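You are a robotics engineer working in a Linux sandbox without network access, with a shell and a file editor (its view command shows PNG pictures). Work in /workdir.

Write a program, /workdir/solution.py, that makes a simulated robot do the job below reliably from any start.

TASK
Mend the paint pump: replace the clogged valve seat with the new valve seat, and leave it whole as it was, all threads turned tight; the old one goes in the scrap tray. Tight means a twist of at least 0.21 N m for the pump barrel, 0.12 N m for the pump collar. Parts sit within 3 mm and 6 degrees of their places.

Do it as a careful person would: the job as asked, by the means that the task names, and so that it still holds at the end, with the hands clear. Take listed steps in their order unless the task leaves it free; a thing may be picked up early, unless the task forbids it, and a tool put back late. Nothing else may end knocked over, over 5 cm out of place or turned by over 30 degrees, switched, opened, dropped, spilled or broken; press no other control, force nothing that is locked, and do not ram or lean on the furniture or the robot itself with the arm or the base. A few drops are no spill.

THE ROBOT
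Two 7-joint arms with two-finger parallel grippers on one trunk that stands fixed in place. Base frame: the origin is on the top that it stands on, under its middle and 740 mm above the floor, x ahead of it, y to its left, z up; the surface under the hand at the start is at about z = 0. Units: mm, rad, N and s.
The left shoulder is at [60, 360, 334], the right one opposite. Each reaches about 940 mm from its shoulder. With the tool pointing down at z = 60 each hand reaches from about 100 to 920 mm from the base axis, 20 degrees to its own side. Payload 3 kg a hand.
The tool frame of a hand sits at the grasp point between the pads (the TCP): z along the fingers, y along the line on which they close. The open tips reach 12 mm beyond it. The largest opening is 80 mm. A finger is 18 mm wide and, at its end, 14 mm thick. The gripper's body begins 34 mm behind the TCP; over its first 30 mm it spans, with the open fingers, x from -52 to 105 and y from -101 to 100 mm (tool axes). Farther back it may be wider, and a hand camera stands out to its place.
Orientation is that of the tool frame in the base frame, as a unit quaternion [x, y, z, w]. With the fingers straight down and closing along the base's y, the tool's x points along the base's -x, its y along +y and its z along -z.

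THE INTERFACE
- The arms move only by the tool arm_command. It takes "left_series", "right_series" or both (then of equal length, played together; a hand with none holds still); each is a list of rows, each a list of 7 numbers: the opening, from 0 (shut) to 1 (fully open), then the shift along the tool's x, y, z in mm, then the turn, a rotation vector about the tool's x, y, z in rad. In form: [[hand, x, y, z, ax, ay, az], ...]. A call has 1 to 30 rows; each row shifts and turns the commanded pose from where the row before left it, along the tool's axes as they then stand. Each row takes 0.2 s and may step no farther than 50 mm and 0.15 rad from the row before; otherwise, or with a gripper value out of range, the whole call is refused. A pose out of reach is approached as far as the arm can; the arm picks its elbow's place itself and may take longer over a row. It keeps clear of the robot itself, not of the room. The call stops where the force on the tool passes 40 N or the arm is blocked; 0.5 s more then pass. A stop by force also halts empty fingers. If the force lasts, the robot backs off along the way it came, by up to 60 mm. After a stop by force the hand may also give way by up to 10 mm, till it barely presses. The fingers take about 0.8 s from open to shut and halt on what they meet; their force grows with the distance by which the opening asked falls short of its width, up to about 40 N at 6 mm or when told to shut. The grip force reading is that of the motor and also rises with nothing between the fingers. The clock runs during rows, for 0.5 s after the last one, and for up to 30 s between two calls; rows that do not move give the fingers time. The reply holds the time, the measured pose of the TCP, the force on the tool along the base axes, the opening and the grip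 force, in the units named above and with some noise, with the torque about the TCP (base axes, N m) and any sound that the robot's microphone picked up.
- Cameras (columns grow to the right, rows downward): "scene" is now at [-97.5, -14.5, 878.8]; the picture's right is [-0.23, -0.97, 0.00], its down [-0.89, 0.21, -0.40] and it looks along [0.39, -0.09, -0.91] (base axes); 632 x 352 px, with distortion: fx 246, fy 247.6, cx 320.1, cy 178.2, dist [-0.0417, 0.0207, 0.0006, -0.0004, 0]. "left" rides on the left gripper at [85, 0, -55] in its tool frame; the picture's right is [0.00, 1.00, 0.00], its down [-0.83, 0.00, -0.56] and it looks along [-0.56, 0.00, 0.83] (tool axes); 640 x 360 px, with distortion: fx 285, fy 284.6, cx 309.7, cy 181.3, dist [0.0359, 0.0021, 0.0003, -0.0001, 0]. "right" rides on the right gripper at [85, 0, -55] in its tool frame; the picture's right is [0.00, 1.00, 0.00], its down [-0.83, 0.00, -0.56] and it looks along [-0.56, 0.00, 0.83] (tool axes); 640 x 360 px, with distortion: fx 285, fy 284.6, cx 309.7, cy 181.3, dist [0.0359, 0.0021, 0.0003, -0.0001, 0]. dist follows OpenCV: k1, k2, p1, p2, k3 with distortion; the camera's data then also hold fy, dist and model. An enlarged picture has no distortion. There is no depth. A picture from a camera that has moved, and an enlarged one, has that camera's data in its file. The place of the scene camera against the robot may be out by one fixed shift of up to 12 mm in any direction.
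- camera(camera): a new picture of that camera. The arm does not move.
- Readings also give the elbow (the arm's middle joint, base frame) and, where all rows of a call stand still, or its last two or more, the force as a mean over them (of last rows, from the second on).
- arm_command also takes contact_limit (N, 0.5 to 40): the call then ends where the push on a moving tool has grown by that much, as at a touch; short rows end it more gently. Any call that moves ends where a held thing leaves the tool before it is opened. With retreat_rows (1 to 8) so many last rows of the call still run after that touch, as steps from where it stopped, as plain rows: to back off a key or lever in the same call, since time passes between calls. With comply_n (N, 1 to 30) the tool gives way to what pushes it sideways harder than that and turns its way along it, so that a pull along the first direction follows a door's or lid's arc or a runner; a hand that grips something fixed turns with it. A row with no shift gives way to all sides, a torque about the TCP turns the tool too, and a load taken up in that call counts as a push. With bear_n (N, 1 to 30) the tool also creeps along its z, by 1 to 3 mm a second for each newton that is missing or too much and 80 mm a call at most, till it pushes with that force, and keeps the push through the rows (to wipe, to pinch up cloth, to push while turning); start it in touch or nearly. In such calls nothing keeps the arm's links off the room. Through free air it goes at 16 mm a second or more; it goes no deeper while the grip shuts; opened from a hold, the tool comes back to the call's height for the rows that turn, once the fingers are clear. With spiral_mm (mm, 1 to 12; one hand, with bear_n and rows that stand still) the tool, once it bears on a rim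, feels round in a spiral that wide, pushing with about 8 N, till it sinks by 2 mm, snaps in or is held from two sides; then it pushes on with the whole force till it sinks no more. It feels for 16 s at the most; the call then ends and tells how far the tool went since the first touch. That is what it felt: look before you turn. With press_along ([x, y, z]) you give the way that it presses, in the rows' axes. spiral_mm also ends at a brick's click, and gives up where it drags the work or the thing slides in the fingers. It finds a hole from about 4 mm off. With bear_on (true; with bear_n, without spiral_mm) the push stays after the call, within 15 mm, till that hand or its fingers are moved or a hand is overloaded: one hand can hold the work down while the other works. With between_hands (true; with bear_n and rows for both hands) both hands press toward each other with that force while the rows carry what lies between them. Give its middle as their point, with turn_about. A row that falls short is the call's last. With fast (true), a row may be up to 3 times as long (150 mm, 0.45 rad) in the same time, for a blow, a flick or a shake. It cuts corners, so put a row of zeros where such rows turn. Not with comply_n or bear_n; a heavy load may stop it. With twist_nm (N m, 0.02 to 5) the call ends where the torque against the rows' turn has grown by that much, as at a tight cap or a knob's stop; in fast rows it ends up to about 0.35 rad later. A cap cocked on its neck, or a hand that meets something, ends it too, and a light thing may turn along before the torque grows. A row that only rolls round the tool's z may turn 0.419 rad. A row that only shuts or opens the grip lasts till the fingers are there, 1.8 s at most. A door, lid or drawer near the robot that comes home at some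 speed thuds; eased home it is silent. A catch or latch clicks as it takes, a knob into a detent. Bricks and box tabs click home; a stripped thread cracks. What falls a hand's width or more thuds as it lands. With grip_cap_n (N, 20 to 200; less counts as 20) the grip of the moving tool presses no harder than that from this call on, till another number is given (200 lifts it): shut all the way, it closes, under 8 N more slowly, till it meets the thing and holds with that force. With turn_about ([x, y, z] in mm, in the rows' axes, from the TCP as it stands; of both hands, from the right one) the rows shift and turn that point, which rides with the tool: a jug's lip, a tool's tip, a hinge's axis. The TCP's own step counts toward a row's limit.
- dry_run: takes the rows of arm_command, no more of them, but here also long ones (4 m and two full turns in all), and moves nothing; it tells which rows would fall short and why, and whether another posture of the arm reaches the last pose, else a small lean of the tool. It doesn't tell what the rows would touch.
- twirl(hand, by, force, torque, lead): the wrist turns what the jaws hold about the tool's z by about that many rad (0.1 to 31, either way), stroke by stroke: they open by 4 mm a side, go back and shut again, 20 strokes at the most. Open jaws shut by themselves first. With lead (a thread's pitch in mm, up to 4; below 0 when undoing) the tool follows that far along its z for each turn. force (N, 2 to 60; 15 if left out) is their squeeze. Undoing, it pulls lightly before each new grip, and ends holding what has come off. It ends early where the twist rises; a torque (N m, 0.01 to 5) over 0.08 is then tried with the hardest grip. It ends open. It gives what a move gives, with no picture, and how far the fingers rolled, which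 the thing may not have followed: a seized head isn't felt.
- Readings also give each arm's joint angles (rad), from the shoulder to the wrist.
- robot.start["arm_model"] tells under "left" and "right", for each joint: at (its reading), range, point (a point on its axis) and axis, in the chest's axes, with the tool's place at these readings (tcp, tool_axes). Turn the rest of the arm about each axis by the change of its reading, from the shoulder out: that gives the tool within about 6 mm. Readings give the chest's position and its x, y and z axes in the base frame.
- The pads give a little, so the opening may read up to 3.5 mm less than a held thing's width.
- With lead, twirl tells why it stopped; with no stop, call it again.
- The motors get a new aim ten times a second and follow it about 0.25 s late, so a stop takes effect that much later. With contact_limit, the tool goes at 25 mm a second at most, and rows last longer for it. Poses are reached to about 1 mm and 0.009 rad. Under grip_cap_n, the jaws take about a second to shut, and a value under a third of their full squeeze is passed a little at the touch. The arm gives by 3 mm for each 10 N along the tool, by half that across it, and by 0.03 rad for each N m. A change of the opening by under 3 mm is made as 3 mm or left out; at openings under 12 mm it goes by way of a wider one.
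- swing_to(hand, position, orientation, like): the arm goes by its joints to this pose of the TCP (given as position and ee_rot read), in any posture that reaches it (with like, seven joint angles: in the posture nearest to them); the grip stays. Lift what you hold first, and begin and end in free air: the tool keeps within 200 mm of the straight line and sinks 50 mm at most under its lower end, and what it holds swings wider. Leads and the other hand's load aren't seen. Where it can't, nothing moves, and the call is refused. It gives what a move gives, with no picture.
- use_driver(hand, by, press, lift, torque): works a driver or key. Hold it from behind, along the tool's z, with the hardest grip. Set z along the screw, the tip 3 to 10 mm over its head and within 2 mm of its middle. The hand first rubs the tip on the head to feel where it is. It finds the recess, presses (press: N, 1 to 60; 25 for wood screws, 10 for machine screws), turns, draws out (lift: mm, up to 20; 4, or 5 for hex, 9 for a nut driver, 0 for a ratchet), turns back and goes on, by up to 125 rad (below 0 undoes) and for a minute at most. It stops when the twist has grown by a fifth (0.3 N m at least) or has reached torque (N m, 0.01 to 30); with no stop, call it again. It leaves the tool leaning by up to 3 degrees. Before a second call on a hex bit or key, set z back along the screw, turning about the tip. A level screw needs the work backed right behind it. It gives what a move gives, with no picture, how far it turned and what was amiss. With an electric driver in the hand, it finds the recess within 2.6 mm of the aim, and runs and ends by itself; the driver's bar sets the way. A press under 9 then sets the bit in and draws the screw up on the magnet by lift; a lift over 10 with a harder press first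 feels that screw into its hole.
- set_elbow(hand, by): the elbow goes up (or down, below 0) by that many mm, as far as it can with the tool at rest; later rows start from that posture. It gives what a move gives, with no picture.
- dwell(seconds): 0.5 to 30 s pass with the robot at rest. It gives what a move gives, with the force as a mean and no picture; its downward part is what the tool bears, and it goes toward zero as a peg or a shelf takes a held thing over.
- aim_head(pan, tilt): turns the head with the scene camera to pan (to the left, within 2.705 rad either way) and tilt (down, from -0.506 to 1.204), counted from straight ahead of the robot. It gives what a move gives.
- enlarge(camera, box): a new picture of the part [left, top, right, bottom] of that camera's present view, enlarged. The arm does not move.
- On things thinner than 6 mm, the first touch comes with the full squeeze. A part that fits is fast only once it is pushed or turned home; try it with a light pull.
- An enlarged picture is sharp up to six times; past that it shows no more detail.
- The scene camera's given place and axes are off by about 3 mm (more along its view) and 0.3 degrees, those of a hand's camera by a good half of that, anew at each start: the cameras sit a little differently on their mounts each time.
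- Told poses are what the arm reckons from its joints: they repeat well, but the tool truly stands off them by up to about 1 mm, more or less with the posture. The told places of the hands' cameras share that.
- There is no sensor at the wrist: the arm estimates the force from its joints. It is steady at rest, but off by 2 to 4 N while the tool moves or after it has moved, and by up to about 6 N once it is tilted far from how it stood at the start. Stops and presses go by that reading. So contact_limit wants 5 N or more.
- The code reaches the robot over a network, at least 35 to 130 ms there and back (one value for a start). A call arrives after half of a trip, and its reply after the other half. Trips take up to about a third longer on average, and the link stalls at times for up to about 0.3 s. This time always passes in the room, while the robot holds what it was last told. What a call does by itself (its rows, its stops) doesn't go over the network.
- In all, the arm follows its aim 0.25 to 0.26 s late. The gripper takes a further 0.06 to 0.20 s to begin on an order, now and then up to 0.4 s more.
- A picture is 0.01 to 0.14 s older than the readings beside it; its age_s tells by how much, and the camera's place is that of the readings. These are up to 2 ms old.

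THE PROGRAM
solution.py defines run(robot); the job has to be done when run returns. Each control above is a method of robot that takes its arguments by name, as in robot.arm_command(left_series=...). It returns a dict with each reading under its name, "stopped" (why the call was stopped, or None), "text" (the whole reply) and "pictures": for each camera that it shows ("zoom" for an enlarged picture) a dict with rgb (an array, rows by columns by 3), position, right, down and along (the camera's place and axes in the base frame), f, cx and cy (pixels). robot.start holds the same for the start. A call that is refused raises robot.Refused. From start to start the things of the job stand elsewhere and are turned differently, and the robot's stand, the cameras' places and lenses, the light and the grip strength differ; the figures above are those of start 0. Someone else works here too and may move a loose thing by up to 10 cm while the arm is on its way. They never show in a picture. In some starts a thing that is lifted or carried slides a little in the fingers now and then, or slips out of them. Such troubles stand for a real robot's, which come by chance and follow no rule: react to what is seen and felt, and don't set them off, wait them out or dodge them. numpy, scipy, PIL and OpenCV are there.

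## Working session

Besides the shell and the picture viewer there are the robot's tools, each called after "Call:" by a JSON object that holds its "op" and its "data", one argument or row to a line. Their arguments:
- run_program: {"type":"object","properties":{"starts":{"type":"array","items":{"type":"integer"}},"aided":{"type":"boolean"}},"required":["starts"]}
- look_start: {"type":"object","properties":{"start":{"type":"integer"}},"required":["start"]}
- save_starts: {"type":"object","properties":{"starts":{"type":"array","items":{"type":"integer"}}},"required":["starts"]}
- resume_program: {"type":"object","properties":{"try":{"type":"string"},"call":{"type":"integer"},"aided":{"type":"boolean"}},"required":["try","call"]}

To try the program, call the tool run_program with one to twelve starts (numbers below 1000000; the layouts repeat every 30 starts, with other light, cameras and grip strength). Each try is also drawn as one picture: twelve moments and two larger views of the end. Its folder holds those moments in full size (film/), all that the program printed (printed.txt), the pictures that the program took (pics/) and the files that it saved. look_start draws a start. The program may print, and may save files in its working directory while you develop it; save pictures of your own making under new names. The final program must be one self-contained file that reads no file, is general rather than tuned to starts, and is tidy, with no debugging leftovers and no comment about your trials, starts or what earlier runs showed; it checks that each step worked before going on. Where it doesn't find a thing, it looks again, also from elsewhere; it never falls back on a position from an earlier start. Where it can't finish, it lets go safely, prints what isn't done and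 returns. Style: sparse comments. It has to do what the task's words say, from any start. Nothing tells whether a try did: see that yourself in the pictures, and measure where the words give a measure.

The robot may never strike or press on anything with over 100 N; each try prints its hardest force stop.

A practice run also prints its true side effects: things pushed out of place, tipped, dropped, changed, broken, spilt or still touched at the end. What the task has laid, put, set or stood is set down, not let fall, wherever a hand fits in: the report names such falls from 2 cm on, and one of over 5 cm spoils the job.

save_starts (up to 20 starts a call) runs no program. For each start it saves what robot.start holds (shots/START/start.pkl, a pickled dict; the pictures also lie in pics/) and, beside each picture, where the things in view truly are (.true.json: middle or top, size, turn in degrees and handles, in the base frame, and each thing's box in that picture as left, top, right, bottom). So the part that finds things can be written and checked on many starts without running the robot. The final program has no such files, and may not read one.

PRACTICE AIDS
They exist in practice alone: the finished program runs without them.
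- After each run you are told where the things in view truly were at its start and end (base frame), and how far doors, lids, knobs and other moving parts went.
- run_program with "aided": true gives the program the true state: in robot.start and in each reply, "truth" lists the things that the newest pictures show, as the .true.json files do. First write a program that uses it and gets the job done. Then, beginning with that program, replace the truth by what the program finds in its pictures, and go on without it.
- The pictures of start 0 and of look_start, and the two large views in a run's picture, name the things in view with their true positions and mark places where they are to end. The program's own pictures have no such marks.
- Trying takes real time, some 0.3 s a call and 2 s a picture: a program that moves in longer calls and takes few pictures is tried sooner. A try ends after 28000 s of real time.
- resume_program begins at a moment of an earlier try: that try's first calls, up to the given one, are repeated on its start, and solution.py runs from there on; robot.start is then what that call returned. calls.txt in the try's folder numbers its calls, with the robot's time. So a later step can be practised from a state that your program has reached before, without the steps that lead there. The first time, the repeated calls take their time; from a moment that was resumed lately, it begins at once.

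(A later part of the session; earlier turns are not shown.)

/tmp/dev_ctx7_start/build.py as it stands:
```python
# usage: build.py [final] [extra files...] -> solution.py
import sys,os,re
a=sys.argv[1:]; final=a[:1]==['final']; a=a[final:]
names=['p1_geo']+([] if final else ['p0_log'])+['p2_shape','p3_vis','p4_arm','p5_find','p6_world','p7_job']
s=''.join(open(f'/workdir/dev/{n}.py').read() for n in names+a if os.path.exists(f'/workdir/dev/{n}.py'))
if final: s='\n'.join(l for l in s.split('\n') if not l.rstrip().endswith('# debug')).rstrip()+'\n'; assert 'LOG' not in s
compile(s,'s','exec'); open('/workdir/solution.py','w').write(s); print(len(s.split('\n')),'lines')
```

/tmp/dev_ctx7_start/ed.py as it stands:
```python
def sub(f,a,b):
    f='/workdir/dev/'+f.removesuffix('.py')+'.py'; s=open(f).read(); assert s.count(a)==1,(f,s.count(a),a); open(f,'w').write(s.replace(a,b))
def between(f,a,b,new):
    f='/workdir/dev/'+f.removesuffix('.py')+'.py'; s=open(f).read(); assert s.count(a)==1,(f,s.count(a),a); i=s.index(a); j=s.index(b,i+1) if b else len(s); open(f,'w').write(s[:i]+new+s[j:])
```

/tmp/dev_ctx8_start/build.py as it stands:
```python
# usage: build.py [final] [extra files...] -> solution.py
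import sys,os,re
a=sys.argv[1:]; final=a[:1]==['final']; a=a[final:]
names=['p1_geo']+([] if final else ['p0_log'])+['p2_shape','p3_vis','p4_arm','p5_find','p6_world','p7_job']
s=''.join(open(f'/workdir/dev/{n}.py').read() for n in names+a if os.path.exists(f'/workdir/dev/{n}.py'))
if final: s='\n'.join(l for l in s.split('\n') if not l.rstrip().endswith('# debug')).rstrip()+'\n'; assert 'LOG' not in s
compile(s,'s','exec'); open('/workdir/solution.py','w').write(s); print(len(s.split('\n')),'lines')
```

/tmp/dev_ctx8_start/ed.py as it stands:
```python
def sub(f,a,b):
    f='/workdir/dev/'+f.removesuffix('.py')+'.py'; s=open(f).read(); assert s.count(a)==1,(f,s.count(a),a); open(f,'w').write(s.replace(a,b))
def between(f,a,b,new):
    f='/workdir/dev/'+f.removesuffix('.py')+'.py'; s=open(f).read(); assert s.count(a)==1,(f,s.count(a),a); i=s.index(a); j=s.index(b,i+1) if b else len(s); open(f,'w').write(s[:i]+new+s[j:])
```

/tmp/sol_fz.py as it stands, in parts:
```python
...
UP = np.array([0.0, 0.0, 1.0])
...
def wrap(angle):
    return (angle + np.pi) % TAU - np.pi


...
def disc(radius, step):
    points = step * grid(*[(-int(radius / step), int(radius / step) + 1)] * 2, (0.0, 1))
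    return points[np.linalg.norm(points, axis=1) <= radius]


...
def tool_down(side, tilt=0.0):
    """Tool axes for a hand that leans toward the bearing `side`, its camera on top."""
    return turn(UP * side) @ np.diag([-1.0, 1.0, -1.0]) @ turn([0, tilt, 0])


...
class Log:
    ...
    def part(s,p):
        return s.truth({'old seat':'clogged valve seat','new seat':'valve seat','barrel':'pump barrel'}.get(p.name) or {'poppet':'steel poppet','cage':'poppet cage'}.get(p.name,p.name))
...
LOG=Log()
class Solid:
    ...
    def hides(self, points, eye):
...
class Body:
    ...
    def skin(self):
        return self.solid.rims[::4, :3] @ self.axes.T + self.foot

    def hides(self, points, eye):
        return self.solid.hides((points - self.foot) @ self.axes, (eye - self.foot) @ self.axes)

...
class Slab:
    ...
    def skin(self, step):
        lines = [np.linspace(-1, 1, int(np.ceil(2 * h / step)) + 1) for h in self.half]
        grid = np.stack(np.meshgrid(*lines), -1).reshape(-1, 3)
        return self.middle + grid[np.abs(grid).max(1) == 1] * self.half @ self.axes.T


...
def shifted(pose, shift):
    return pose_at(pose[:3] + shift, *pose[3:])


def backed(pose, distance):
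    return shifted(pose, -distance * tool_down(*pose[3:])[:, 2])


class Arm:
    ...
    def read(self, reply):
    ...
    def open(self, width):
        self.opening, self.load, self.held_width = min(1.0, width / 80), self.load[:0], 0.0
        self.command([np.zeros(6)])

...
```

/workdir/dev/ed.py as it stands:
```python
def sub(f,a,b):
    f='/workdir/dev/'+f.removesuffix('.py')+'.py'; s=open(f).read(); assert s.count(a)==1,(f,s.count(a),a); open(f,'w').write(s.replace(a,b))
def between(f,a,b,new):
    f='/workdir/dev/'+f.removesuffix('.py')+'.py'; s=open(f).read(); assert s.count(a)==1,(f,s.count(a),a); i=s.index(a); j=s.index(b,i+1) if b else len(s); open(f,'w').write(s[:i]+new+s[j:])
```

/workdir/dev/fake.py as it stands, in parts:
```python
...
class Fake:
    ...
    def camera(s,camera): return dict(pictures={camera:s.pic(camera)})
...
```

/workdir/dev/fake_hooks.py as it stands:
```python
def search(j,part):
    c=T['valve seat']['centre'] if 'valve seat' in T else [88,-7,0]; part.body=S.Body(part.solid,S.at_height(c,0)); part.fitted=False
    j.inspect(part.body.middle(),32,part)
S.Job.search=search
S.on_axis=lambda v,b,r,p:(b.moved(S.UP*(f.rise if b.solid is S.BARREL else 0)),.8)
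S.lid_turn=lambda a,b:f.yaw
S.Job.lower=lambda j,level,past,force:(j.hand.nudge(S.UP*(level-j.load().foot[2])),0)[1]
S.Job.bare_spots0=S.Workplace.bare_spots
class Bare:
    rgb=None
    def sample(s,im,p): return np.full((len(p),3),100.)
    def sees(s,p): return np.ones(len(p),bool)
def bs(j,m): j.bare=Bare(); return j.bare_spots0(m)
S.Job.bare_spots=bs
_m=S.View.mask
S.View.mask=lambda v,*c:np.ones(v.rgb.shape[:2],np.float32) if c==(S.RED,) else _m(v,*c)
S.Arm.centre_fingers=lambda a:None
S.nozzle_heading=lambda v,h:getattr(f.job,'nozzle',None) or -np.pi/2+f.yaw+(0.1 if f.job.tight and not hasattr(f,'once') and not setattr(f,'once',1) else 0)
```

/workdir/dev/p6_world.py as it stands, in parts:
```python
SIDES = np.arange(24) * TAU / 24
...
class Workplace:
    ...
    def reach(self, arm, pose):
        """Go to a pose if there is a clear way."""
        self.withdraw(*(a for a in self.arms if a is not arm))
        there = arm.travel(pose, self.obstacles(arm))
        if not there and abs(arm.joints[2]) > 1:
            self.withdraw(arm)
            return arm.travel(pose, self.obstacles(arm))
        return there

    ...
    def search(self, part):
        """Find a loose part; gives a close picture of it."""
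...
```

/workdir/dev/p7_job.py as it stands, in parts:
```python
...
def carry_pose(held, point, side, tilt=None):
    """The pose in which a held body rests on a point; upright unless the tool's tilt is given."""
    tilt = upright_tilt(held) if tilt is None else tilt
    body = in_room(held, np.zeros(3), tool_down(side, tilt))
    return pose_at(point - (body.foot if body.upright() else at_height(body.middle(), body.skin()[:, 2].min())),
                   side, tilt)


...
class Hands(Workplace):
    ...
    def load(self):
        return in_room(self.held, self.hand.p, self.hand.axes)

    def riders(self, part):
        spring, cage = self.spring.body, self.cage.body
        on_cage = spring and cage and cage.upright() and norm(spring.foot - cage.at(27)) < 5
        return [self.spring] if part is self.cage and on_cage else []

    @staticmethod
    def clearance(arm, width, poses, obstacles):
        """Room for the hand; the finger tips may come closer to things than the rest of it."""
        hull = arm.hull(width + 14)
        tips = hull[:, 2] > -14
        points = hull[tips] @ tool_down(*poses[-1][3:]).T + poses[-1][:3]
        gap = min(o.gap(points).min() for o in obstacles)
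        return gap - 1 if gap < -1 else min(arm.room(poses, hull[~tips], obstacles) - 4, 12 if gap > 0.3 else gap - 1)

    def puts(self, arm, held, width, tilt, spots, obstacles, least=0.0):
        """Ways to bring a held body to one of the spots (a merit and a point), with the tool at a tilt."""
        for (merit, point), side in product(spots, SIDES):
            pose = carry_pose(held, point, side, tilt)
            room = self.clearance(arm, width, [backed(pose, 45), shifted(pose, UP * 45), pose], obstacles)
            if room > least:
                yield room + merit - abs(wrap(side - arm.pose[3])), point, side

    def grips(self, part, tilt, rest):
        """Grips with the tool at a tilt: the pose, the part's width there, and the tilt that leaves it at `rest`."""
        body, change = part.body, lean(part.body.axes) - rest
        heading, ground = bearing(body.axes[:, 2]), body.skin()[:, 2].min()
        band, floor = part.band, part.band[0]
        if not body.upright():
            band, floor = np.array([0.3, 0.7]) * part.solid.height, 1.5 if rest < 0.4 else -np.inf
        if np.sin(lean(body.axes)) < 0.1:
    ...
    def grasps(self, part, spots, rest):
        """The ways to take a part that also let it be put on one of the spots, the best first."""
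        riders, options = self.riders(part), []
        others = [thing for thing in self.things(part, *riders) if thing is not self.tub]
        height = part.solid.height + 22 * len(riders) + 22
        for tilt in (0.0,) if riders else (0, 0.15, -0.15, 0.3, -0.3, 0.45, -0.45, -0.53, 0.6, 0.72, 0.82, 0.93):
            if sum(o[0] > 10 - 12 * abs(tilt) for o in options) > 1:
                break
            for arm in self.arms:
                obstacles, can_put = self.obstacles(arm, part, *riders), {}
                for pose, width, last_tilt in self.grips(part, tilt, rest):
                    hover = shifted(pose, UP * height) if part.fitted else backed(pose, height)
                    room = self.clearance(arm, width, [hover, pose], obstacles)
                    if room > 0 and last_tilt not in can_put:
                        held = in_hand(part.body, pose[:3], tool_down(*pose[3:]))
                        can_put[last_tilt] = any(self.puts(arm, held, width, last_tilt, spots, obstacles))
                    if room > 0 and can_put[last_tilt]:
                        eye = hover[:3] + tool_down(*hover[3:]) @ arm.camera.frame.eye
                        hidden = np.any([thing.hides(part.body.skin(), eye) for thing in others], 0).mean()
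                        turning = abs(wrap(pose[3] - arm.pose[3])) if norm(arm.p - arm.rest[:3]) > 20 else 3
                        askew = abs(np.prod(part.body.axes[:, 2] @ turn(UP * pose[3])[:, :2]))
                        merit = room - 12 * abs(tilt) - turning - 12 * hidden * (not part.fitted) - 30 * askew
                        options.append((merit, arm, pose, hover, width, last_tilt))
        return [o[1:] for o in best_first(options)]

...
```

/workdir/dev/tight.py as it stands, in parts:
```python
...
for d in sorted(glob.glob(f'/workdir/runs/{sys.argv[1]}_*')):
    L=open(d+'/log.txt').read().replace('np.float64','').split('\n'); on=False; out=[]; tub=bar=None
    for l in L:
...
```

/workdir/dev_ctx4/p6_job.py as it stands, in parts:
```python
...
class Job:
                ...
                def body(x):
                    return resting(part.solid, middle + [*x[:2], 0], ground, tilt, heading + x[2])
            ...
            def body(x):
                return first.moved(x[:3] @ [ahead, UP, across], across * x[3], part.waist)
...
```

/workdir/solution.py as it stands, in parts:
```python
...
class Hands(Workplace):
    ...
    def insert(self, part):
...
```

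```bash
cd /workdir && python3 - <<'E'
exec(open('dev/ed.py').read())
sub('p6_world','''        """Go to a pose if there is a clear way."""
''','''        """Go to a pose if there is a clear way; anew from rest if the elbow has strayed too far for it."""
''')
sub('p6_world','''        if not there and abs(arm.joints[2]) > 1:
''','''        if abs(arm.joints[2]) > 1 and (not there or abs(arm.joints[0]) > arm.limits[0, 1] - 0.35):
            LOG('RESET', arm.name, there, arm.joints)  # debug
''')
sub('p7_job','''    def puts(self, arm, held, width, tilt, spots, obstacles, least=0.0):
        """Ways to bring a held body to one of the spots (a merit and a point), with the tool at a tilt."""
        for (merit, point), side in product(spots, SIDES):
            pose = carry_pose(held, point, side, tilt)
            room = self.clearance(arm, width, [backed(pose, 45), shifted(pose, UP * 45), pose], obstacles)
            if room > least:
                yield room + merit - abs(wrap(side - arm.pose[3])), point, side
''','''    @staticmethod
    def hidden(points, arm, pose, things):
        """The share of the points that things hide from the hand's camera in a pose."""
        eye = pose[:3] + tool_down(*pose[3:]) @ arm.camera.frame.eye
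        return np.any([thing.hides(points, eye) for thing in things], 0).mean()

    def puts(self, arm, held, width, tilt, spots, obstacles, least=0.0):
        """Ways to bring a held body to one of the spots (a merit and a point), and see it, with the tool at a tilt."""
        loose = [part.body for part in self.parts if part.body and not part.fitted]
        for (merit, point), side in product(spots, SIDES):
            pose = carry_pose(held, point, side, tilt)
            room = self.clearance(arm, width, [backed(pose, 45), shifted(pose, UP * 45), pose], obstacles)
            if room > least:
                hidden = self.hidden(point + UP * 8 + disc(15, 5), arm, shifted(pose, UP * 12), loose)
                if hidden < 0.3:
                    yield room + merit - 20 * hidden - abs(wrap(side - arm.pose[3])), point, side
''')
sub('p7_job','''                        eye = hover[:3] + tool_down(*hover[3:]) @ arm.camera.frame.eye
                        hidden = np.any([thing.hides(part.body.skin(), eye) for thing in others], 0).mean()
''','''                        hidden = self.hidden(part.body.skin(), arm, hover, others)
''')
E
grep -n "^SPRING\|^COIL" dev/p*.py; python3 dev/build.py && cat dev/fuzzl.py | head -40
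```

```text
dev/p2_shape.py:155:SPRING = Solid([(8.3, 0), (10, 0), (10, 30), (8.3, 30)])
dev/p2_shape.py:156:COIL = Coil(*SPRING.profiles)
2209 lines
"""layout fuzz: whole fake run on random tight layouts. seed0 n"""
import sys; sys.path.insert(0,'/workdir/dev')
import fake; from fake import *
def one(seed):
    rng=np.random.default_rng(seed); _i=Fake.__init__
    tub=np.array([rng.choice([200,250,300,350,400]),rng.choice([0,50,100,150]),178.])
    leaf=tub+[rng.uniform(190,235),rng.uniform(-340,0),0]; ly=rng.uniform(-102,-75)
    hl=np.radians(ly+90); L=S.leaflet_slabs(S.at_height(leaf,0)-96.5*S.toward(hl),hl)
    others=L+S.STAND+[S.Body(S.POT,S.at_height(tub,0)),S.Body(S.BASE,[60,-360,0]),S.Body(S.BASE,[60,360,0])]
    while True:
        tray=np.array([rng.uniform(100,370),rng.uniform(-200,10),4]); ty=rng.uniform(-180,180); sl=S.tray_slab(tray,np.radians(ty))
        if min(o.gap(sl.skin(10)).min() for o in others)>15: break
    while True:
        seat=np.array([rng.uniform(85,470),rng.uniform(-115,160),10])
        if min(o.gap(seat[None]).min() for o in others+[sl])>42 and S.norm(seat-tub*[1,1,0])<240: break
    def init(s,n):
        _i(s,0); s.T={'pump barrel':dict(centre=tub),'leaflet':dict(centre=leaf,yaw=ly),'pump scrap':dict(top=tray.tolist(),yaw=ty),'valve seat':dict(centre=seat)}
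    Fake.__init__=init
    import io,contextlib; b=io.StringIO()
    with contextlib.redirect_stdout(b): o=fake.one(seed)
    return f"{'ok ' if 'Done:' in b.getvalue() else 'FAIL'} T{tub[:2].astype(int)} L{(leaf-tub)[:2].astype(int)}{ly:.0f} S{(seat-tub)[:2].astype(int)} "+o.replace(' ok ',' ')
if __name__=='__main__':
    s0,n=int(sys.argv[1]),int(sys.argv[2])
    with Pool(2,maxtasksperchild=1) as P:
        for o in P.imap(one,range(s0,s0+n)): print(o,flush=True)
```

```bash
cd /workdir && cat > /tmp/f23.py <<'E'
import sys; sys.path.insert(0,'/workdir/dev')
import fake; from fake import *
L={23:((200,100),(449,15,-92),(153,-145,-110),(183,-18)),24:((250,150),(483,65,-95),(130,-175,-73),(126,29)),26:((250,100),(481,13,-101),(242,-111,0),(131,62)),27:((300,50),(568,-152,-91),(308,-169,171),(187,22)),28:((300,150),(569,-50,-90),(184,-112,-82),(189,62)),20:((350,100),(578,-182,-82),(268,-204,-100),(340,-36))}
def one(n):
    t,l,y,s_=L[n]; _i=Fake.__init__
    def init(s,k):
        _i(s,0); s.T={'pump barrel':dict(centre=np.array([*t,178.])),'leaflet':dict(centre=np.array([*l[:2],133.]),yaw=l[2]),'pump scrap':dict(top=[*y[:2],4],yaw=y[2]),'valve seat':dict(centre=np.array([*s_,10.]))}
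    Fake.__init__=init
    import io,contextlib; b=io.StringIO()
    with contextlib.redirect_stdout(b): o=fake.one(n)
    return f"{n} {'ok ' if 'Done:' in b.getvalue() else 'FAIL'} "+o
if __name__=='__main__':
    with Pool(2,maxtasksperchild=1) as P:
        for o in P.imap(one,L): print(o,flush=True)
E
SOL=/workdir/solution.py OMP_NUM_THREADS=1 timeout 560 python3 /tmp/f23.py 2>&1 | cut -c1-700
```

```text
23 ok  23 ok calls 256 sim 681 cpu 25 strokes l [ 30 140] parking [410 330 0] [70 65] cag r  pop r  old r [ 30 -30 -30] new l [ 90 -26 -26] pop r  cag r  barrel l [70 65]
24 ok  24 ok calls 248 sim 654 cpu 23 strokes l [ 40 150] parking [410 390 0] [60 65] cag r  pop r  old l [240 34 34] new l [300 53 53] pop r  cag r  barrel l [60 65]
26 ok  26 ok calls 244 sim 662 cpu 27 strokes l [ 50 150] parking [410 330 0] [70 65] cag r  pop r  old l [345 9 9] tub r [75 25] LE the new seat cannot be reached ['mend:2110', 'insert:1710', 'fetch:1685', 'set_aside:1677', 'give_up_on:1646'] strokes l [ 50 150] pop r  cag r  barrel l [70 65]
27 ok  27 ok calls 233 sim 589 cpu 26 strokes l [ 70 150] parking [410 180 0] [70 65] cag l [45 0 0] pop l [45 0 0] old l [30 0 0] tub l [ 75 -100] LE the new seat cannot be reached ['mend:2110', 'insert:1710', 'fetch:1685', 'set_aside:1677', 'give_up_on:1646'] strokes l [ 70 150] pop l [30 0 0] cag l [30 0 0] barrel l [70 65]
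28 ok  28 ok calls 247 sim 640 cpu 19 strokes l [ 60 150] parking [410 270 0] [60 65] cag r  pop r  old l [345 9 9] new r [75 -9 -9] pop r  cag r  barrel l [60 65]
20 ok  20 ok calls 238 sim 603 cpu 17 strokes l [ 80 150] parking [470 210 0] [80 65] cag l [60 0 0] pop l [60 0 0] old l [60 0 0] new l [105 -17 -17] pop l [30 0 0] cag l [30 0 0] barrel l [80 65]
```

Call:
{"op": "run_program", "data": {
  "starts": [50,51,52,53,54,55,56,57,58,59,83,113],
  "aided": false
}}

```text
start 50: the program ran to its end; ended at 959 s after 645 calls; force stops 0; side effects: none; picture: runs/047_start50/film.png
truly, at the start (base frame, mm): valve seat middle [340.0, -36.0, 10.0], turned -24.0 degrees; pump barrel middle [350.0, 100.0, 178.0], turned -90.0 degrees; pump collar middle [350.0, 100.0, 222.0], turned -90.0 degrees; pump head middle [350.0, 79.0, 270.0], turned -90.0 degrees; pump scrap top [268.0, -204.0, 4.0], turned -100.0 degrees; leaflet middle [578.0, -182.0, 133.0], turned -82.0 degrees; easel back leg middle [953.0, 301.0, 553.0], turned to -0.0 degrees (shut 0.0, open 30.0); paint tub middle [350.0, 100.0, 72.0], turned -90.0 degrees
truly, at the end (base frame, mm): pump plunger middle [350.0, 105.0, 236.0], turned -106.0 degrees; pump barrel middle [351.0, 105.0, 178.0], turned 43.0 degrees; pump collar middle [351.0, 105.0, 222.0], turned 43.0 degrees; pump head middle [345.0, 86.0, 270.0], turned -106.0 degrees; clogged valve seat middle [269.0, -209.0, 14.0], turned -119.0 degrees; pump scrap top [268.0, -204.0, 4.0], turned -100.0 degrees
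truly, parts that move: easel back leg turns from 0 (shut) to 30 (open) degrees: -0 at the start, -0 to -0 on the way, -0 at the end
Done: the new seat is fitted, the threads are tight and the old seat is in the tray.

start 51: the program ran to its end; ended at 963 s after 675 calls; force stops 0; side effects: none; picture: runs/047_start51/film.png
truly, at the start (base frame, mm): valve seat middle [349.0, 25.0, 10.0], turned 75.0 degrees; pump barrel middle [350.0, 150.0, 178.0], turned -90.0 degrees; pump collar middle [350.0, 150.0, 222.0], turned -90.0 degrees; pump head middle [350.0, 129.0, 270.0], turned -90.0 degrees; pump scrap top [378.0, -183.0, 4.0], turned -122.0 degrees; leaflet middle [609.0, -67.0, 133.0], turned -96.0 degrees; easel back leg middle [953.0, 351.0, 553.0], turned to -0.0 degrees (shut 0.0, open 30.0); scrap tray middle [378.0, -183.0, 14.0], turned -122.0 degrees; table easel middle [966.0, 498.0, 605.0], turned 175.0 degrees
truly, at the end (base frame, mm): pump plunger middle [353.0, 152.0, 236.0], turned -101.0 degrees; pump barrel middle [352.0, 151.0, 178.0], turned 40.0 degrees; pump collar middle [352.0, 151.0, 222.0], turned 40.0 degrees; pump head middle [349.0, 131.0, 270.0], turned -101.0 degrees; clogged valve seat middle [379.0, -188.0, 14.0], turned -105.0 degrees; pump scrap top [378.0, -183.0, 4.0], turned -122.0 degrees
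truly, parts that move: easel back leg turns from 0 (shut) to 30 (open) degrees: -0 at the start, -0 to -0 on the way, -0 at the end
Done: the new seat is fitted, the threads are tight and the old seat is in the tray.

start 52: the program ran to its end; ended at 1059 s after 702 calls; force stops 0; side effects: none; picture: runs/047_start52/film.png
truly, at the start (base frame, mm): valve seat middle [318.0, -128.0, 10.0], turned 11.0 degrees; pump barrel middle [250.0, 100.0, 178.0], turned -90.0 degrees; pump collar middle [250.0, 100.0, 222.0], turned -90.0 degrees; pump head middle [250.0, 79.0, 270.0], turned -90.0 degrees; pump scrap top [121.0, -174.0, 4.0], turned -114.0 degrees; easel back leg middle [853.0, 301.0, 553.0], turned to -0.0 degrees (shut 0.0, open 30.0)
truly, at the end (base frame, mm): pump plunger middle [252.0, 96.0, 236.0], turned -109.0 degrees; pump barrel middle [252.0, 97.0, 178.0], turned 38.0 degrees; pump collar middle [252.0, 97.0, 222.0], turned 38.0 degrees; pump head middle [245.0, 76.0, 270.0], turned -109.0 degrees; clogged valve seat middle [125.0, -175.0, 14.0], turned -43.0 degrees; pump scrap top [121.0, -174.0, 4.0], turned -114.0 degrees
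truly, parts that move: easel back leg turns from 0 (shut) to 30 (open) degrees: -0 at the start, -0 to -0 on the way, -0 at the end
Done: the new seat is fitted, the threads are tight and the old seat is in the tray.

start 53: the program ran to its end; ended at 1226 s after 799 calls; force stops 0; side effects: none; picture: runs/047_start53/film.png
truly, at the start (base frame, mm): valve seat middle [183.0, -18.0, 10.0], turned -99.0 degrees; pump barrel middle [200.0, 100.0, 178.0], turned -90.0 degrees; pump collar middle [200.0, 100.0, 222.0], turned -90.0 degrees; pump head middle [200.0, 79.0, 270.0], turned -90.0 degrees; pump scrap top [153.0, -145.0, 4.0], turned -110.0 degrees; easel back leg middle [803.0, 301.0, 553.0], turned to -0.0 degrees (shut 0.0, open 30.0); leaflet middle [449.0, 15.0, 133.0], turned -92.0 degrees
truly, at the end (base frame, mm): pump plunger middle [203.0, 100.0, 236.0], turned -101.0 degrees; pump barrel middle [204.0, 100.0, 178.0], turned 99.0 degrees; pump collar middle [204.0, 100.0, 222.0], turned 99.0 degrees; pump head middle [200.0, 80.0, 270.0], turned -101.0 degrees; clogged valve seat middle [156.0, -143.0, 14.0], turned 105.0 degrees; pump scrap top [153.0, -145.0, 4.0], turned -110.0 degrees
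truly, parts that move: easel back leg turns from 0 (shut) to 30 (open) degrees: -0 at the start, -0 to -0 on the way, -0 at the end
Done: the new seat is fitted, the threads are tight and the old seat is in the tray.

start 54: the program ran to its end; ended at 881 s after 563 calls; force stops 0; side effects: none; picture: runs/047_start54/film.png
truly, at the start (base frame, mm): valve seat middle [126.0, 29.0, 10.0], turned 91.0 degrees; pump barrel middle [250.0, 150.0, 178.0], turned -90.0 degrees; pump collar middle [250.0, 150.0, 222.0], turned -90.0 degrees; pump head middle [250.0, 129.0, 270.0], turned -90.0 degrees; pump scrap top [130.0, -175.0, 4.0], turned -73.0 degrees; leaflet middle [483.0, 65.0, 133.0], turned -95.0 degrees; paint tub middle [250.0, 150.0, 72.0], turned -90.0 degrees; easel back leg middle [853.0, 350.0, 553.0], turned to -0.0 degrees (shut 0.0, open 30.0)
truly, at the end (base frame, mm): pump plunger middle [255.0, 151.0, 236.0], turned -92.0 degrees; pump barrel middle [255.0, 151.0, 178.0], turned 50.0 degrees; pump collar middle [255.0, 151.0, 222.0], turned 50.0 degrees; pump head middle [255.0, 131.0, 270.0], turned -92.0 degrees; clogged valve seat middle [125.0, -177.0, 14.0], turned 45.0 degrees; pump scrap top [130.0, -175.0, 4.0], turned -73.0 degrees
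truly, parts that move: easel back leg turns from 0 (shut) to 30 (open) degrees: -0 at the start, -0 to -0 on the way, -0 at the end
Done: the new seat is fitted, the threads are tight and the old seat is in the tray.

start 55: the program ran to its end; ended at 812 s after 537 calls; force stops 0; side effects: none; picture: runs/047_start55/film.png
truly, at the start (base frame, mm): valve seat middle [156.0, 57.0, 10.0], turned 146.0 degrees; pump barrel middle [300.0, 100.0, 178.0], turned -90.0 degrees; pump collar middle [300.0, 100.0, 222.0], turned -90.0 degrees; pump head middle [300.0, 79.0, 270.0], turned -90.0 degrees; pump scrap top [279.0, -152.0, 4.0], turned -72.0 degrees; leaflet middle [542.0, -1.0, 133.0], turned -100.0 degrees
truly, at the end (base frame, mm): pump plunger middle [305.0, 102.0, 236.0], turned -106.0 degrees; pump barrel middle [305.0, 103.0, 178.0], turned 19.0 degrees; pump collar middle [305.0, 103.0, 222.0], turned 20.0 degrees; pump head middle [299.0, 82.0, 270.0], turned -106.0 degrees; clogged valve seat middle [280.0, -154.0, 14.0], turned -106.0 degrees; pump scrap top [279.0, -152.0, 4.0], turned -72.0 degrees
Done: the new seat is fitted, the threads are tight and the old seat is in the tray.

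start 56: the program ran to its end; ended at 986 s after 631 calls; force stops 0; side effects: none; picture: runs/047_start56/film.png
truly, at the start (base frame, mm): valve seat middle [131.0, 62.0, 10.0], turned 4.0 degrees; pump barrel middle [250.0, 100.0, 178.0], turned -90.0 degrees; pump collar middle [250.0, 100.0, 222.0], turned -90.0 degrees; pump head middle [250.0, 79.0, 270.0], turned -90.0 degrees; pump scrap top [242.0, -111.0, 4.0], turned 0.0 degrees; leaflet middle [481.0, 13.0, 133.0], turned -101.0 degrees; table easel middle [866.0, 448.0, 605.0], turned 175.0 degrees; easel back leg middle [853.0, 301.0, 553.0], turned to -0.0 degrees (shut 0.0, open 30.0); paint tub middle [250.0, 100.0, 72.0], turned -90.0 degrees
truly, at the end (base frame, mm): pump plunger middle [253.0, 100.0, 236.0], turned -96.0 degrees; pump barrel middle [253.0, 100.0, 178.0], turned 55.0 degrees; pump collar middle [253.0, 100.0, 222.0], turned 55.0 degrees; pump head middle [251.0, 79.0, 270.0], turned -96.0 degrees; clogged valve seat middle [245.0, -116.0, 14.0], turned 173.0 degrees; pump scrap top [242.0, -111.0, 4.0], turned 0.0 degrees
truly, parts that move: easel back leg turns from 0 (shut) to 30 (open) degrees: -0 at the start, -0 to -0 on the way, -0 at the end
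Done: the new seat is fitted, the threads are tight and the old seat is in the tray.

start 57: the program ran to its end; ended at 934 s after 613 calls; force stops 0; side effects: none; picture: runs/047_start57/film.png
truly, at the start (base frame, mm): valve seat middle [187.0, 22.0, 10.0], turned -12.0 degrees; pump barrel middle [300.0, 50.0, 178.0], turned -90.0 degrees; pump collar middle [300.0, 50.0, 222.0], turned -90.0 degrees; pump head middle [300.0, 29.0, 270.0], turned -90.0 degrees; pump scrap top [308.0, -169.0, 4.0], turned 171.0 degrees; easel back leg middle [903.0, 251.0, 553.0], turned to -0.0 degrees (shut 0.0, open 30.0); table easel middle [916.0, 398.0, 605.0], turned 175.0 degrees; leaflet middle [568.0, -152.0, 133.0], turned -91.0 degrees
truly, at the end (base frame, mm): pump plunger middle [304.0, 54.0, 236.0], turned -98.0 degrees; pump barrel middle [304.0, 54.0, 178.0], turned 48.0 degrees; pump collar middle [304.0, 54.0, 222.0], turned 48.0 degrees; pump head middle [301.0, 33.0, 270.0], turned -98.0 degrees; clogged valve seat middle [308.0, -170.0, 14.0], turned -91.0 degrees; pump scrap top [308.0, -169.0, 4.0], turned 171.0 degrees
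truly, parts that move: easel back leg turns from 0 (shut) to 30 (open) degrees: -0 at the start, -0 to -0 on the way, -0 at the end
Done: the new seat is fitted, the threads are tight and the old seat is in the tray.

start 58: the program ran to its end; ended at 928 s after 590 calls; force stops 0; side effects: none; picture: runs/047_start58/film.png
truly, at the start (base frame, mm): valve seat middle [189.0, 62.0, 10.0], turned 97.0 degrees; pump barrel middle [300.0, 150.0, 178.0], turned -90.0 degrees; pump collar middle [300.0, 150.0, 222.0], turned -90.0 degrees; pump head middle [300.0, 129.0, 270.0], turned -90.0 degrees; pump scrap top [184.0, -112.0, 4.0], turned -82.0 degrees; leaflet middle [569.0, -50.0, 133.0], turned -90.0 degrees
truly, at the end (base frame, mm): pump plunger middle [303.0, 153.0, 236.0], turned -98.0 degrees; pump barrel middle [304.0, 153.0, 178.0], turned 38.0 degrees; pump collar middle [304.0, 153.0, 222.0], turned 38.0 degrees; pump head middle [300.0, 133.0, 270.0], turned -98.0 degrees; clogged valve seat middle [183.0, -112.0, 14.0], turned -86.0 degrees; pump scrap top [184.0, -112.0, 4.0], turned -82.0 degrees
Done: the new seat is fitted, the threads are tight and the old seat is in the tray.

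start 59: the program ran to its end; ended at 766 s after 534 calls; force stops 0; side effects: none; picture: runs/047_start59/film.png
truly, at the start (base frame, mm): valve seat middle [218.0, -19.0, 10.0], turned 36.0 degrees; pump barrel middle [350.0, 150.0, 178.0], turned -90.0 degrees; pump collar middle [350.0, 150.0, 222.0], turned -90.0 degrees; pump head middle [350.0, 129.0, 270.0], turned -90.0 degrees; pump scrap top [363.0, -169.0, 4.0], turned -88.0 degrees; leaflet middle [603.0, -4.0, 133.0], turned -88.0 degrees
truly, at the end (base frame, mm): pump plunger middle [352.0, 151.0, 236.0], turned -102.0 degrees; pump barrel middle [352.0, 151.0, 178.0], turned 47.0 degrees; pump collar middle [352.0, 151.0, 222.0], turned 47.0 degrees; pump head middle [347.0, 131.0, 270.0], turned -102.0 degrees; clogged valve seat middle [365.0, -169.0, 14.0], turned -100.0 degrees; pump scrap top [363.0, -169.0, 4.0], turned -88.0 degrees
Done: the new seat is fitted, the threads are tight and the old seat is in the tray.

start 83: the program ran to its end; ended at 1195 s after 806 calls; force stops 0; side effects: none; picture: runs/047_start83/film.png
truly, at the start (base frame, mm): valve seat middle [183.0, -18.0, 10.0], turned -99.0 degrees; pump barrel middle [200.0, 100.0, 178.0], turned -90.0 degrees; pump collar middle [200.0, 100.0, 222.0], turned -90.0 degrees; pump head middle [200.0, 79.0, 270.0], turned -90.0 degrees; pump scrap top [153.0, -145.0, 4.0], turned -110.0 degrees; leaflet middle [449.0, 15.0, 133.0], turned -92.0 degrees
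truly, at the end (base frame, mm): pump plunger middle [202.0, 103.0, 236.0], turned -96.0 degrees; pump barrel middle [202.0, 103.0, 178.0], turned 110.0 degrees; pump collar middle [202.0, 103.0, 222.0], turned 110.0 degrees; pump head middle [200.0, 82.0, 270.0], turned -96.0 degrees; clogged valve seat middle [153.0, -144.0, 14.0], turned -79.0 degrees; pump scrap top [153.0, -145.0, 4.0], turned -110.0 degrees
truly, parts that move: easel back leg turns from 0 (shut) to 30 (open) degrees: -0 at the start, -0 to -0 on the way, -0 at the end
Done: the new seat is fitted, the threads are tight and the old seat is in the tray.

start 113: the program ran to its end; ended at 1011 s after 626 calls; force stops 0; side effects: none; picture: runs/047_start113/film.png
truly, at the start (base frame, mm): valve seat middle [183.0, -18.0, 10.0], turned -99.0 degrees; pump barrel middle [200.0, 100.0, 178.0], turned -90.0 degrees; pump collar middle [200.0, 100.0, 222.0], turned -90.0 degrees; pump head middle [200.0, 79.0, 270.0], turned -90.0 degrees; pump scrap top [152.0, -145.0, 4.0], turned -110.0 degrees; leaflet middle [449.0, 15.0, 133.0], turned -92.0 degrees
truly, at the end (base frame, mm): pump plunger middle [204.0, 101.0, 236.0], turned -100.0 degrees; pump barrel middle [204.0, 101.0, 178.0], turned 103.0 degrees; pump collar middle [204.0, 101.0, 222.0], turned 103.0 degrees; pump head middle [201.0, 80.0, 270.0], turned -100.0 degrees; clogged valve seat middle [157.0, -145.0, 14.0], turned 106.0 degrees; pump scrap top [152.0, -145.0, 4.0], turned -110.0 degrees
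Done: the new seat is fitted, the threads are tight and the old seat is in the tray.
```

```bash
cd /workdir; for d in runs/047_*; do echo "== $d"; grep -E "TROUBLE|RESET|DRY|PLAN (new|tub)|insert " $d/log.txt | sed 's/  */ /g' | cut -c1-150; grep -E " stroke " $d/log.txt | tail -1; done
```

```text
== runs/047_start113
 433.5 RESET right True [ 2.66 -0.28 -1.74 2.88 -0.25 0.76 -2.71]
 498.8 PLAN new l [ 90. -26. -26.]
 532.5 insert new seat 0.1 [ -0.57 -0.85 136.11]
 594.4 insert poppet -0.0 [ -0.19 0.18 149.97]
 630.2 insert cage -0.0 [ 0.09 0.24 147. ]
 997.3 stroke [ -9.2  -3.4 -10.6] rise 0.02 0.05
== runs/047_start50
 422.9 PLAN new l [105. -17. -17.]
 464.5 insert new seat 7.7 [ -0.16 -0.4 143.73]
 474.8 insert new seat 6.3 [ 0.56 0.95 142.31]
 483.1 insert new seat 0.1 [ 0.89 0.92 136.11]
 528.7 insert poppet 0.8 [ -0.13 0.59 150.76]
 564.1 insert cage -0.2 [ 0.55 -0.24 146.92]
 926.9 RESET left False [-1.72 0.88 1.64 2.88 0.44 0.59 1.04]
 926.9 stroke [ -9.2  -3.2 -12.1] rise 0.45 0.82
== runs/047_start51
 410.7 PLAN new l [105. -26. -26.]
 449.4 insert new seat 7.9 [ -0.01 -0.8 143.9 ]
 457.0 insert new seat 7.8 [ 0.35 -0.17 143.8 ]
 472.6 insert new seat -0.2 [ -0.93 1.28 135.8 ]
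 515.0 insert poppet 5.9 [ 0.7 -0.61 155.91]
 526.1 insert poppet 6.0 [ 0.34 -0.47 156. ]
 541.2 insert poppet -0.0 [ 0.52 0.16 150. ]
 543.4 RESET left False [-1.89 0.47 2.44 2.81 -0.44 0.75 1.99]
 591.5 insert cage 0.6 [ 0.97 -0.07 147.75]
 953.0 stroke [-17.2  -5.4 -12.3] rise 0.27 0.54
== runs/047_start52
 452.2 PLAN new r [0. 0. 0.]
 481.1 insert new seat -0.0 [ -0.13 -0.04 136. ]
 510.2 insert poppet 0.5 [ 0.26 0.3 150.49]
 547.0 insert cage -0.6 [ 0.04 -0.33 146.44]
1045.9 stroke [-17.2  -6.9 -21.2] rise 0.0 0.14
== runs/047_start53
 418.8 RESET right True [ 2.57 -0.56 -1.76 2.85 -0.62 0.88 -2.42]
 484.8 PLAN new l [ 90. -26. -26.]
 487.0 TROUBLE the new seat is not where it was ['mend:2110', 'insert:1710', 'fetch:1682', 'take:1496']
 603.1 PLAN tub r [51. 24.]
 618.8 TROUBLE the new seat cannot be reached ['mend:2110', 'insert:1710', 'fetch:1685', 'set_aside:1677', 'give_up_on:1646']
 711.4 PLAN new l [315. 41. 41.]
 756.6 PLAN tub r [-48. -25.]
 775.4 PLAN new r [345. 0. 0.]
 803.2 insert new seat 0.2 [ 0.17 0.23 136.27]
 834.1 insert poppet 7.3 [ 0.32 0.12 157.32]
 845.1 insert poppet 1.2 [ -0.3 0.09 151.2 ]
 883.5 insert cage -0.0 [ 0.32 0.14 147. ]
1197.5 stroke [-17.2  -9.   -9.8] rise 0.03 0.18
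== runs/047_start54
 460.0 PLAN new l [300. 53. 53.]
 488.2 insert new seat 2.3 [ 0.07 -0.15 138.32]
 532.2 insert poppet 0.2 [ 0.1 0.74 150.2 ]
 568.5 insert cage -0.1 [ 0.02 0.36 146.9 ]
 867.5 stroke [-9.2 -2.2 -3.7] rise 0.45 0.48
== runs/047_start55
 416.5 PLAN new r [60. -9. -9.]
 446.5 insert new seat 0.1 [ 0.27 0.32 136.19]
 474.3 insert poppet 0.2 [ 0.32 0.4 150.2 ]
 514.8 insert cage -0.6 [ 0.24 -0.25 146.53]
 799.3 stroke [-17.2  -7.4 -13.6] rise 0.0 0.11
== runs/047_start56
 461.8 PLAN tub r [77. 24.]
 481.3 TROUBLE the new seat cannot be reached ['mend:2110', 'insert:1710', 'fetch:1685', 'set_aside:1677', 'give_up_on:1646']
 530.7 PLAN new r [345. 17. 17.]
 561.1 PLAN tub r [-73. -24.]
 581.7 PLAN new r [0. 0. 0.]
 608.5 insert new seat 0.3 [ 0.15 0.37 136.4 ]
 642.2 insert poppet -0.3 [ 0.45 -0.07 149.73]
 684.5 insert cage -0.4 [ 0.49 0.25 146.7 ]
 957.3 stroke [-17.2  -6.3  -4.7] rise 0.18 0.14
== runs/047_start57
 422.9 PLAN tub l [100. 1.]
 442.0 TROUBLE the new seat cannot be reached ['mend:2110', 'insert:1710', 'fetch:1685', 'set_aside:1677', 'give_up_on:1646']
 491.4 PLAN new l [330. 0. 0.]
 520.5 PLAN tub l [-101. -0.]
 545.0 PLAN new l [0. 0. 0.]
 568.5 insert new seat 0.8 [ 0.1 -0.01 136.79]
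 603.9 insert poppet -0.7 [ 0.05 -0.26 149.31]
 637.9 insert cage -0.5 [ 0.5 -0.5 146.61]
 919.7 stroke [-9.2 -3.1 -5.4] rise 0.23 0.34
== runs/047_start58
 478.0 PLAN new r [75. -9. -9.]
 512.7 insert new seat -0.2 [ 0.58 0.55 135.83]
 541.0 insert poppet 0.0 [ 0.24 0.6 150.05]
 583.0 insert cage -0.3 [ 0.83 0.22 146.81]
 914.5 stroke [-17.2  -8.7  -8.1] rise 0.03 0.26
== runs/047_start59
 388.8 PLAN new l [30. 0. 0.]
 413.6 insert new seat 0.2 [ 0.28 -0.14 136.19]
 444.9 insert poppet 1.4 [ 0.09 -0.29 151.39]
 481.6 insert cage 1.4 [ 0.46 -0.03 148.5 ]
 752.4 stroke [-9.2 -7.7 -9.6] rise 0.22 0.24
== runs/047_start83
 437.1 TROUBLE the old seat slipped from the right hand ['mend:2107', 'scrap:1692', 'fetch:1682', 'take:1492', 'lift:1514', 'nudge:715', 'command:676'
 511.9 PLAN new l [ 90. -26. -26.]
 543.1 insert new seat 7.3 [ -0.5 -0.2 143.35]
 558.5 insert new seat 7.4 [ -0.28 0.14 143.45]
 568.3 insert new seat 7.4 [ -0.31 0.43 143.45]
 576.1 insert new seat 7.6 [ -0.09 -0.91 143.56]
 587.7 insert new seat 7.5 [ -1.22 -0.11 143.56]
 603.8 insert new seat 7.5 [ 0.32 -0.77 143.46]
 611.7 insert new seat 7.5 [ -0.25 1.17 143.46]
 621.4 insert new seat 7.7 [ 0.46 -1.59 143.66]
 622.5 TROUBLE the new seat does not go into its place ['mend:2110', 'insert:1726']
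 722.7 PLAN new r [60. -9. -9.]
 753.8 insert new seat -0.1 [ 0.75 0.18 135.9 ]
 781.7 insert poppet -0.1 [ 0.27 -0.36 149.9 ]
 823.0 insert cage -0.3 [ 0.5 0.41 146.78]
1146.6 stroke [-9.2 -1.3 -3.6] rise 0.21 0.35
```

```bash
cd /workdir && grep -E " stroke " runs/047_start52/log.txt | tail -16 | sed 's/  */ /g'; echo; grep -v " \. [lr] n=" runs/047_start53/log.txt | awk '$1>484 && $1<625' | sed 's/  */ /g; s/np.float64//g' | cut -c1-170 | grep -v " shot "| head -30; grep "found new" runs/047_start53/log.txt | cut -c1-120; echo;  grep -v " \. [lr] n=" runs/047_start83/log.txt | awk '$1>425 && $1<512' | sed 's/  */ /g; s/np.float64//g' | cut -c1-150 | grep -v " shot "| head -20; grep " \. r n=" runs/047_start83/log.txt | awk '$1>430 && $1<440' | cut -c1-220
```

```text
 858.4 stroke [-9.2 -0.6 -1.7] rise 0.17 0.33
 871.2 stroke [-9.2 -0.6 -2.3] rise 0.16 0.3
 886.5 stroke [-9.2 -0.2 -2.4] rise 0.1 0.13
 901.8 stroke [-17.2 -3.6 -6. ] rise 0.03 0.13
 914.4 stroke [-9.2 -0.1 -6.1] rise 0.06 0.31
 929.9 stroke [-17.2 -2.2 -8.3] rise 0.01 0.18
 940.2 stroke [-9.2 0.1 -8.2] rise 0.01 0.18
 951.8 stroke [-17.2 -0.1 -8.3] rise 0.0 0.22
 964.6 stroke [-17.2 -1.3 -9.6] rise 0.04 0.44
 975.1 stroke [-9.2 -0.1 -9.6] rise 0.06 0.29
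 987.9 stroke [-17.2 -0.4 -10. ] rise 0.01 0.22
1001.5 stroke [-17.2 -1.9 -11.9] rise 0.0 0.05
1011.7 stroke [ -9.2 -0.9 -12.9] rise 0.0 0.16
1022.7 stroke [ -9.2 -1.4 -14.3] rise 0.0 0.14
1035.0 stroke [ -9.2 -0. -14.3] rise 0.0 -0.08
1045.9 stroke [-17.2 -6.9 -21.2] rise 0.0 0.14

 484.8 PLAN new l [ 90. -26. -26.]
 487.0 follow [-9.3 -4.62 0. ] 0.06
 487.0 take new seat [182.52 -17.84 10. ] False []
 487.0 TROUBLE the new seat is not where it was ['mend:2110', 'insert:1710', 'fetch:1682', 'take:1496']
 512.3 leaflet (array([359., 20., 0.]), (-0.032499999999999404)) tray (array([ 155., -146., 0.]), (1.2249999999999999))
 526.5 tub [199.32 100.6 ] 0.73 []
 526.5 stack new seat [ 0.18 -0.51 -1.9 ] 1.0 0.0 []
 537.1 identify new seat [97.89 1.81 0. ] [(58, (0.13)), (0, (0.13)), (90, (0.13)), (58, (0.13))]
 554.6 identify new seat [88.46 1.19 0. ] [(0, (0.73)), (180, (0.49)), (58, (0.35)), (58, (0.35))]
 576.2 identify new seat [89.52 1.21 0. ] [(0, (0.76)), (180, (0.42)), (58, (0.39)), (58, (0.39))]
 576.2 found new seat [88.53 2.61 10. ] [(0, (0.76)), (180, (0.42)), (58, (0.39)), (58, (0.39)), (58, (0.39))] []
 576.2 PLAN strokes l [ 30. 140.]
 603.1 PLAN tub r [51. 24.]
 605.1 tub [201.1 99.4] 0.72 []
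 618.8 tub [250.39 123.96] 0.72 []
 618.8 TROUBLE the new seat cannot be reached ['mend:2110', 'insert:1710', 'fetch:1685', 'set_aside:1677', 'give_up_on:1646']
  88.4 found new seat [182.52 -17.84  10.  ] [(0, np.float64(0.79)), (180, np.float64(0.46)), (58, np.float64(0.45)), (1
 576.2 found new seat [88.53  2.61 10.  ] [(0, np.float64(0.76)), (180, np.float64(0.42)), (58, np.float64(0.39)), (58, 
 696.3 found new seat [88.55  2.47 10.  ] [(0, np.float64(0.76)), (180, np.float64(0.46)), (58, np.float64(0.4)), (58, n

 433.6 follow [-0.24 0.03 0. ] 0.6
 433.6 gripped [ 0.17 0.14 -0.1 ] 17.5
 437.1 TROUBLE the old seat slipped from the right hand ['mend:2107', 'scrap:1692', 'fetch:1682', 'take:1492', 'lift:1514', 'nudge:715', 'command:676'
 453.6 leaflet (array([352. , 24.5, 0. ]), (-0.05749999999999953)) tray (array([ 153.5, -145.5, 0. ]), (1.225))
 468.3 tub [201.62 98.5 ] 0.71 []
 468.3 stack old seat [ 0.31 -0.22 0.63] 1.0 0.78 []
 468.3 PLAN strokes l [ 30. 140.]
 475.6 PLAN old l [165. -17. -17.]
 477.7 tub [202.04 98.36] 0.77 []
 477.7 follow [-0.02 -0.05 0. ] 0.61
 477.7 take old seat [202.02 98.32 146. ] True []
 485.7 follow [-0.69 -0.81 0. ] 0.16
 485.7 gripped [0. 0. 0.] 17.7
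 495.6 held old seat [1.01 0.06 0.97] tilt 0.0 [0.24 0.22 0.3 ]
 495.6 tray 289 1.0
 501.8 set down old seat 0.7
 504.4 follow [-0.17 -1.16 0. ] 0.62
 511.9 PLAN new l [ 90. -26. -26.]
 431.5     . r n=1 p=[199.4 100.2 163.7] s=[ 30.  -30.4] w=32.5 f=[ 2.   0.1 -0.7] tz=-0.11 q3=1.07  
 433.6     . r n=1 p=[200.1 100.3 163.6] s=[ 30.  -30.4] w=17.5 f=[ 1.7  0.  -0.5] tz=-0.05 q3=1.07  
 436.0     . r n=3 p=[200.  100.6 174.9] s=[ 29.9 -30.4] w=17.5 f=[ 1.5  1.  -1.3] tz=-0.21 q3=1.09  
 437.1     . r n=3 p=[199.7 100.9 203.9] s=[ 30.1 -30.3] w=0.0 f=[ 1.   0.5 -0.7] tz=-0.21 q3=1.10  ['stopped in row 3 (right hand): the held thing left the tool; the commanded pose is now the measured one']
```

```bash
cd /workdir && python3 - <<'E'
import re,glob,numpy as np
for d in sorted(glob.glob('runs/04[347]_*')):
    S=[];tw=None
    for l in open(d+'/log.txt'):
        if 'barrel set on' in l: S=[]
        m=re.search(r'twist (-?[\d.]+) \[(.*)\]',l)
        if m: tw=(float(m[1]),float(m[2].split()[2]))
        m=re.search(r' stroke \[(.*)\] rise (-?[\d.]+) (-?[\d.]+)',l)
        if m: S.append([*map(float,m[1].split()),float(m[2]),float(m[3]),*tw])
    S=np.array(S); S=S[S[:,0]<0]
    k=S[:,3]<0.9; sp=np.cumsum(-S[:,0]*k)
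    big=np.argmax((S[:,1]<-2)&k)
    print(d[-8:],'spare end %.0f'%sp[-1],'first>2deg %.0f'%sp[big],'yaw %.0f'%S[-1,2],'seen %.1f'%S[-3:,4].mean(),'tz',np.round(S[-3:,5],2),'fz',S[-3:,6].round().astype(int))
E
```

```text
start130 spare end 138 first>2deg 138 yaw -4 seen 0.0 tz [0.59 0.77 0.76] fz [14  7  6]
start131 spare end 120 first>2deg 120 yaw -6 seen -0.1 tz [0.05 0.16 0.43] fz [4 6 5]
start132 spare end 103 first>2deg 86 yaw -13 seen 0.4 tz [-0.25  0.05  0.5 ] fz [2 4 3]
start133 spare end 120 first>2deg 120 yaw -5 seen 0.1 tz [0.5  0.94 1.14] fz [4 8 4]
start134 spare end 86 first>2deg 86 yaw -5 seen 0.3 tz [0.77 0.95 1.2 ] fz [10 10 10]
start135 spare end 138 first>2deg 138 yaw -2 seen 0.1 tz [0.23 0.24 0.89] fz [11 13 13]
start136 spare end 120 first>2deg 120 yaw -8 seen 0.3 tz [-0.02  0.69  0.86] fz [4 8 4]
start137 spare end 120 first>2deg 120 yaw -10 seen 0.4 tz [0.71 0.93 1.03] fz [4 6 1]
start138 spare end 155 first>2deg 155 yaw -8 seen -0.1 tz [0.38 0.68 1.26] fz [11  7  5]
start139 spare end 120 first>2deg 120 yaw -6 seen 0.3 tz [0.04 0.62 0.82] fz [5 5 5]
start152 spare end 86 first>2deg 86 yaw -4 seen 0.6 tz [-0.49 -0.27 -0.26] fz [5 9 0]
start154 spare end 103 first>2deg 103 yaw -7 seen 0.2 tz [0.06 0.23 0.41] fz [14 14  4]
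start180 spare end 103 first>2deg 103 yaw -6 seen 0.2 tz [-0.09  0.25  0.85] fz [5 3 2]
start181 spare end 140 first>2deg 0 yaw -6 seen 0.2 tz [0.5  0.47 0.32] fz [14 11  8]
start183 spare end 112 first>2deg 86 yaw -10 seen 0.6 tz [1.03 0.8  1.02] fz [ 7  7 10]
start185 spare end 174 first>2deg 120 yaw -14 seen 0.1 tz [0.27 0.44 0.7 ] fz [2 3 3]
start186 spare end 103 first>2deg 103 yaw -10 seen 0.5 tz [0.32 0.74 1.06] fz [6 1 3]
start187 spare end 148 first>2deg 0 yaw -5 seen -0.0 tz [0.86 1.04 0.92] fz [8 9 8]
start188 spare end 148 first>2deg 103 yaw -9 seen 0.2 tz [0.36 0.7  0.9 ] fz [9 9 4]
start189 spare end 155 first>2deg 155 yaw -8 seen -0.1 tz [1.1  1.69 1.23] fz [8 7 0]
start113 spare end 131 first>2deg 86 yaw -11 seen 0.1 tz [0.63 0.35 0.68] fz [7 8 3]
_start50 spare end 123 first>2deg 52 yaw -12 seen 0.7 tz [0.57 0.16 0.42] fz [6 6 5]
_start51 spare end 190 first>2deg 112 yaw -12 seen 0.5 tz [0.57 0.88 0.37] fz [8 9 3]
_start52 spare end 289 first>2deg 131 yaw -21 seen 0.1 tz [1.01 0.57 0.84] fz [2 7 1]
_start53 spare end 120 first>2deg 120 yaw -10 seen 0.1 tz [0.42 0.49 1.14] fz [5 8 8]
_start54 spare end 95 first>2deg 86 yaw -4 seen 0.6 tz [0.22 0.16 0.72] fz [11  7  5]
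_start55 spare end 120 first>2deg 120 yaw -14 seen 0.1 tz [0.08 0.37 0.5 ] fz [8 4 2]
_start56 spare end 86 first>2deg 86 yaw -5 seen 0.2 tz [0.55 0.75 0.98] fz [8 6 4]
_start57 spare end 112 first>2deg 103 yaw -5 seen 0.4 tz [0.43 1.23 1.02] fz [ 9 11  9]
_start58 spare end 138 first>2deg 138 yaw -8 seen 0.1 tz [0.34 0.73 1.27] fz [6 6 8]
_start59 spare end 95 first>2deg 95 yaw -10 seen 0.3 tz [ 0.14  0.77 -0.1 ] fz [11 13  6]
_start83 spare end 130 first>2deg 120 yaw -4 seen 0.4 tz [0.28 0.13 0.91] fz [2 2 6]
```

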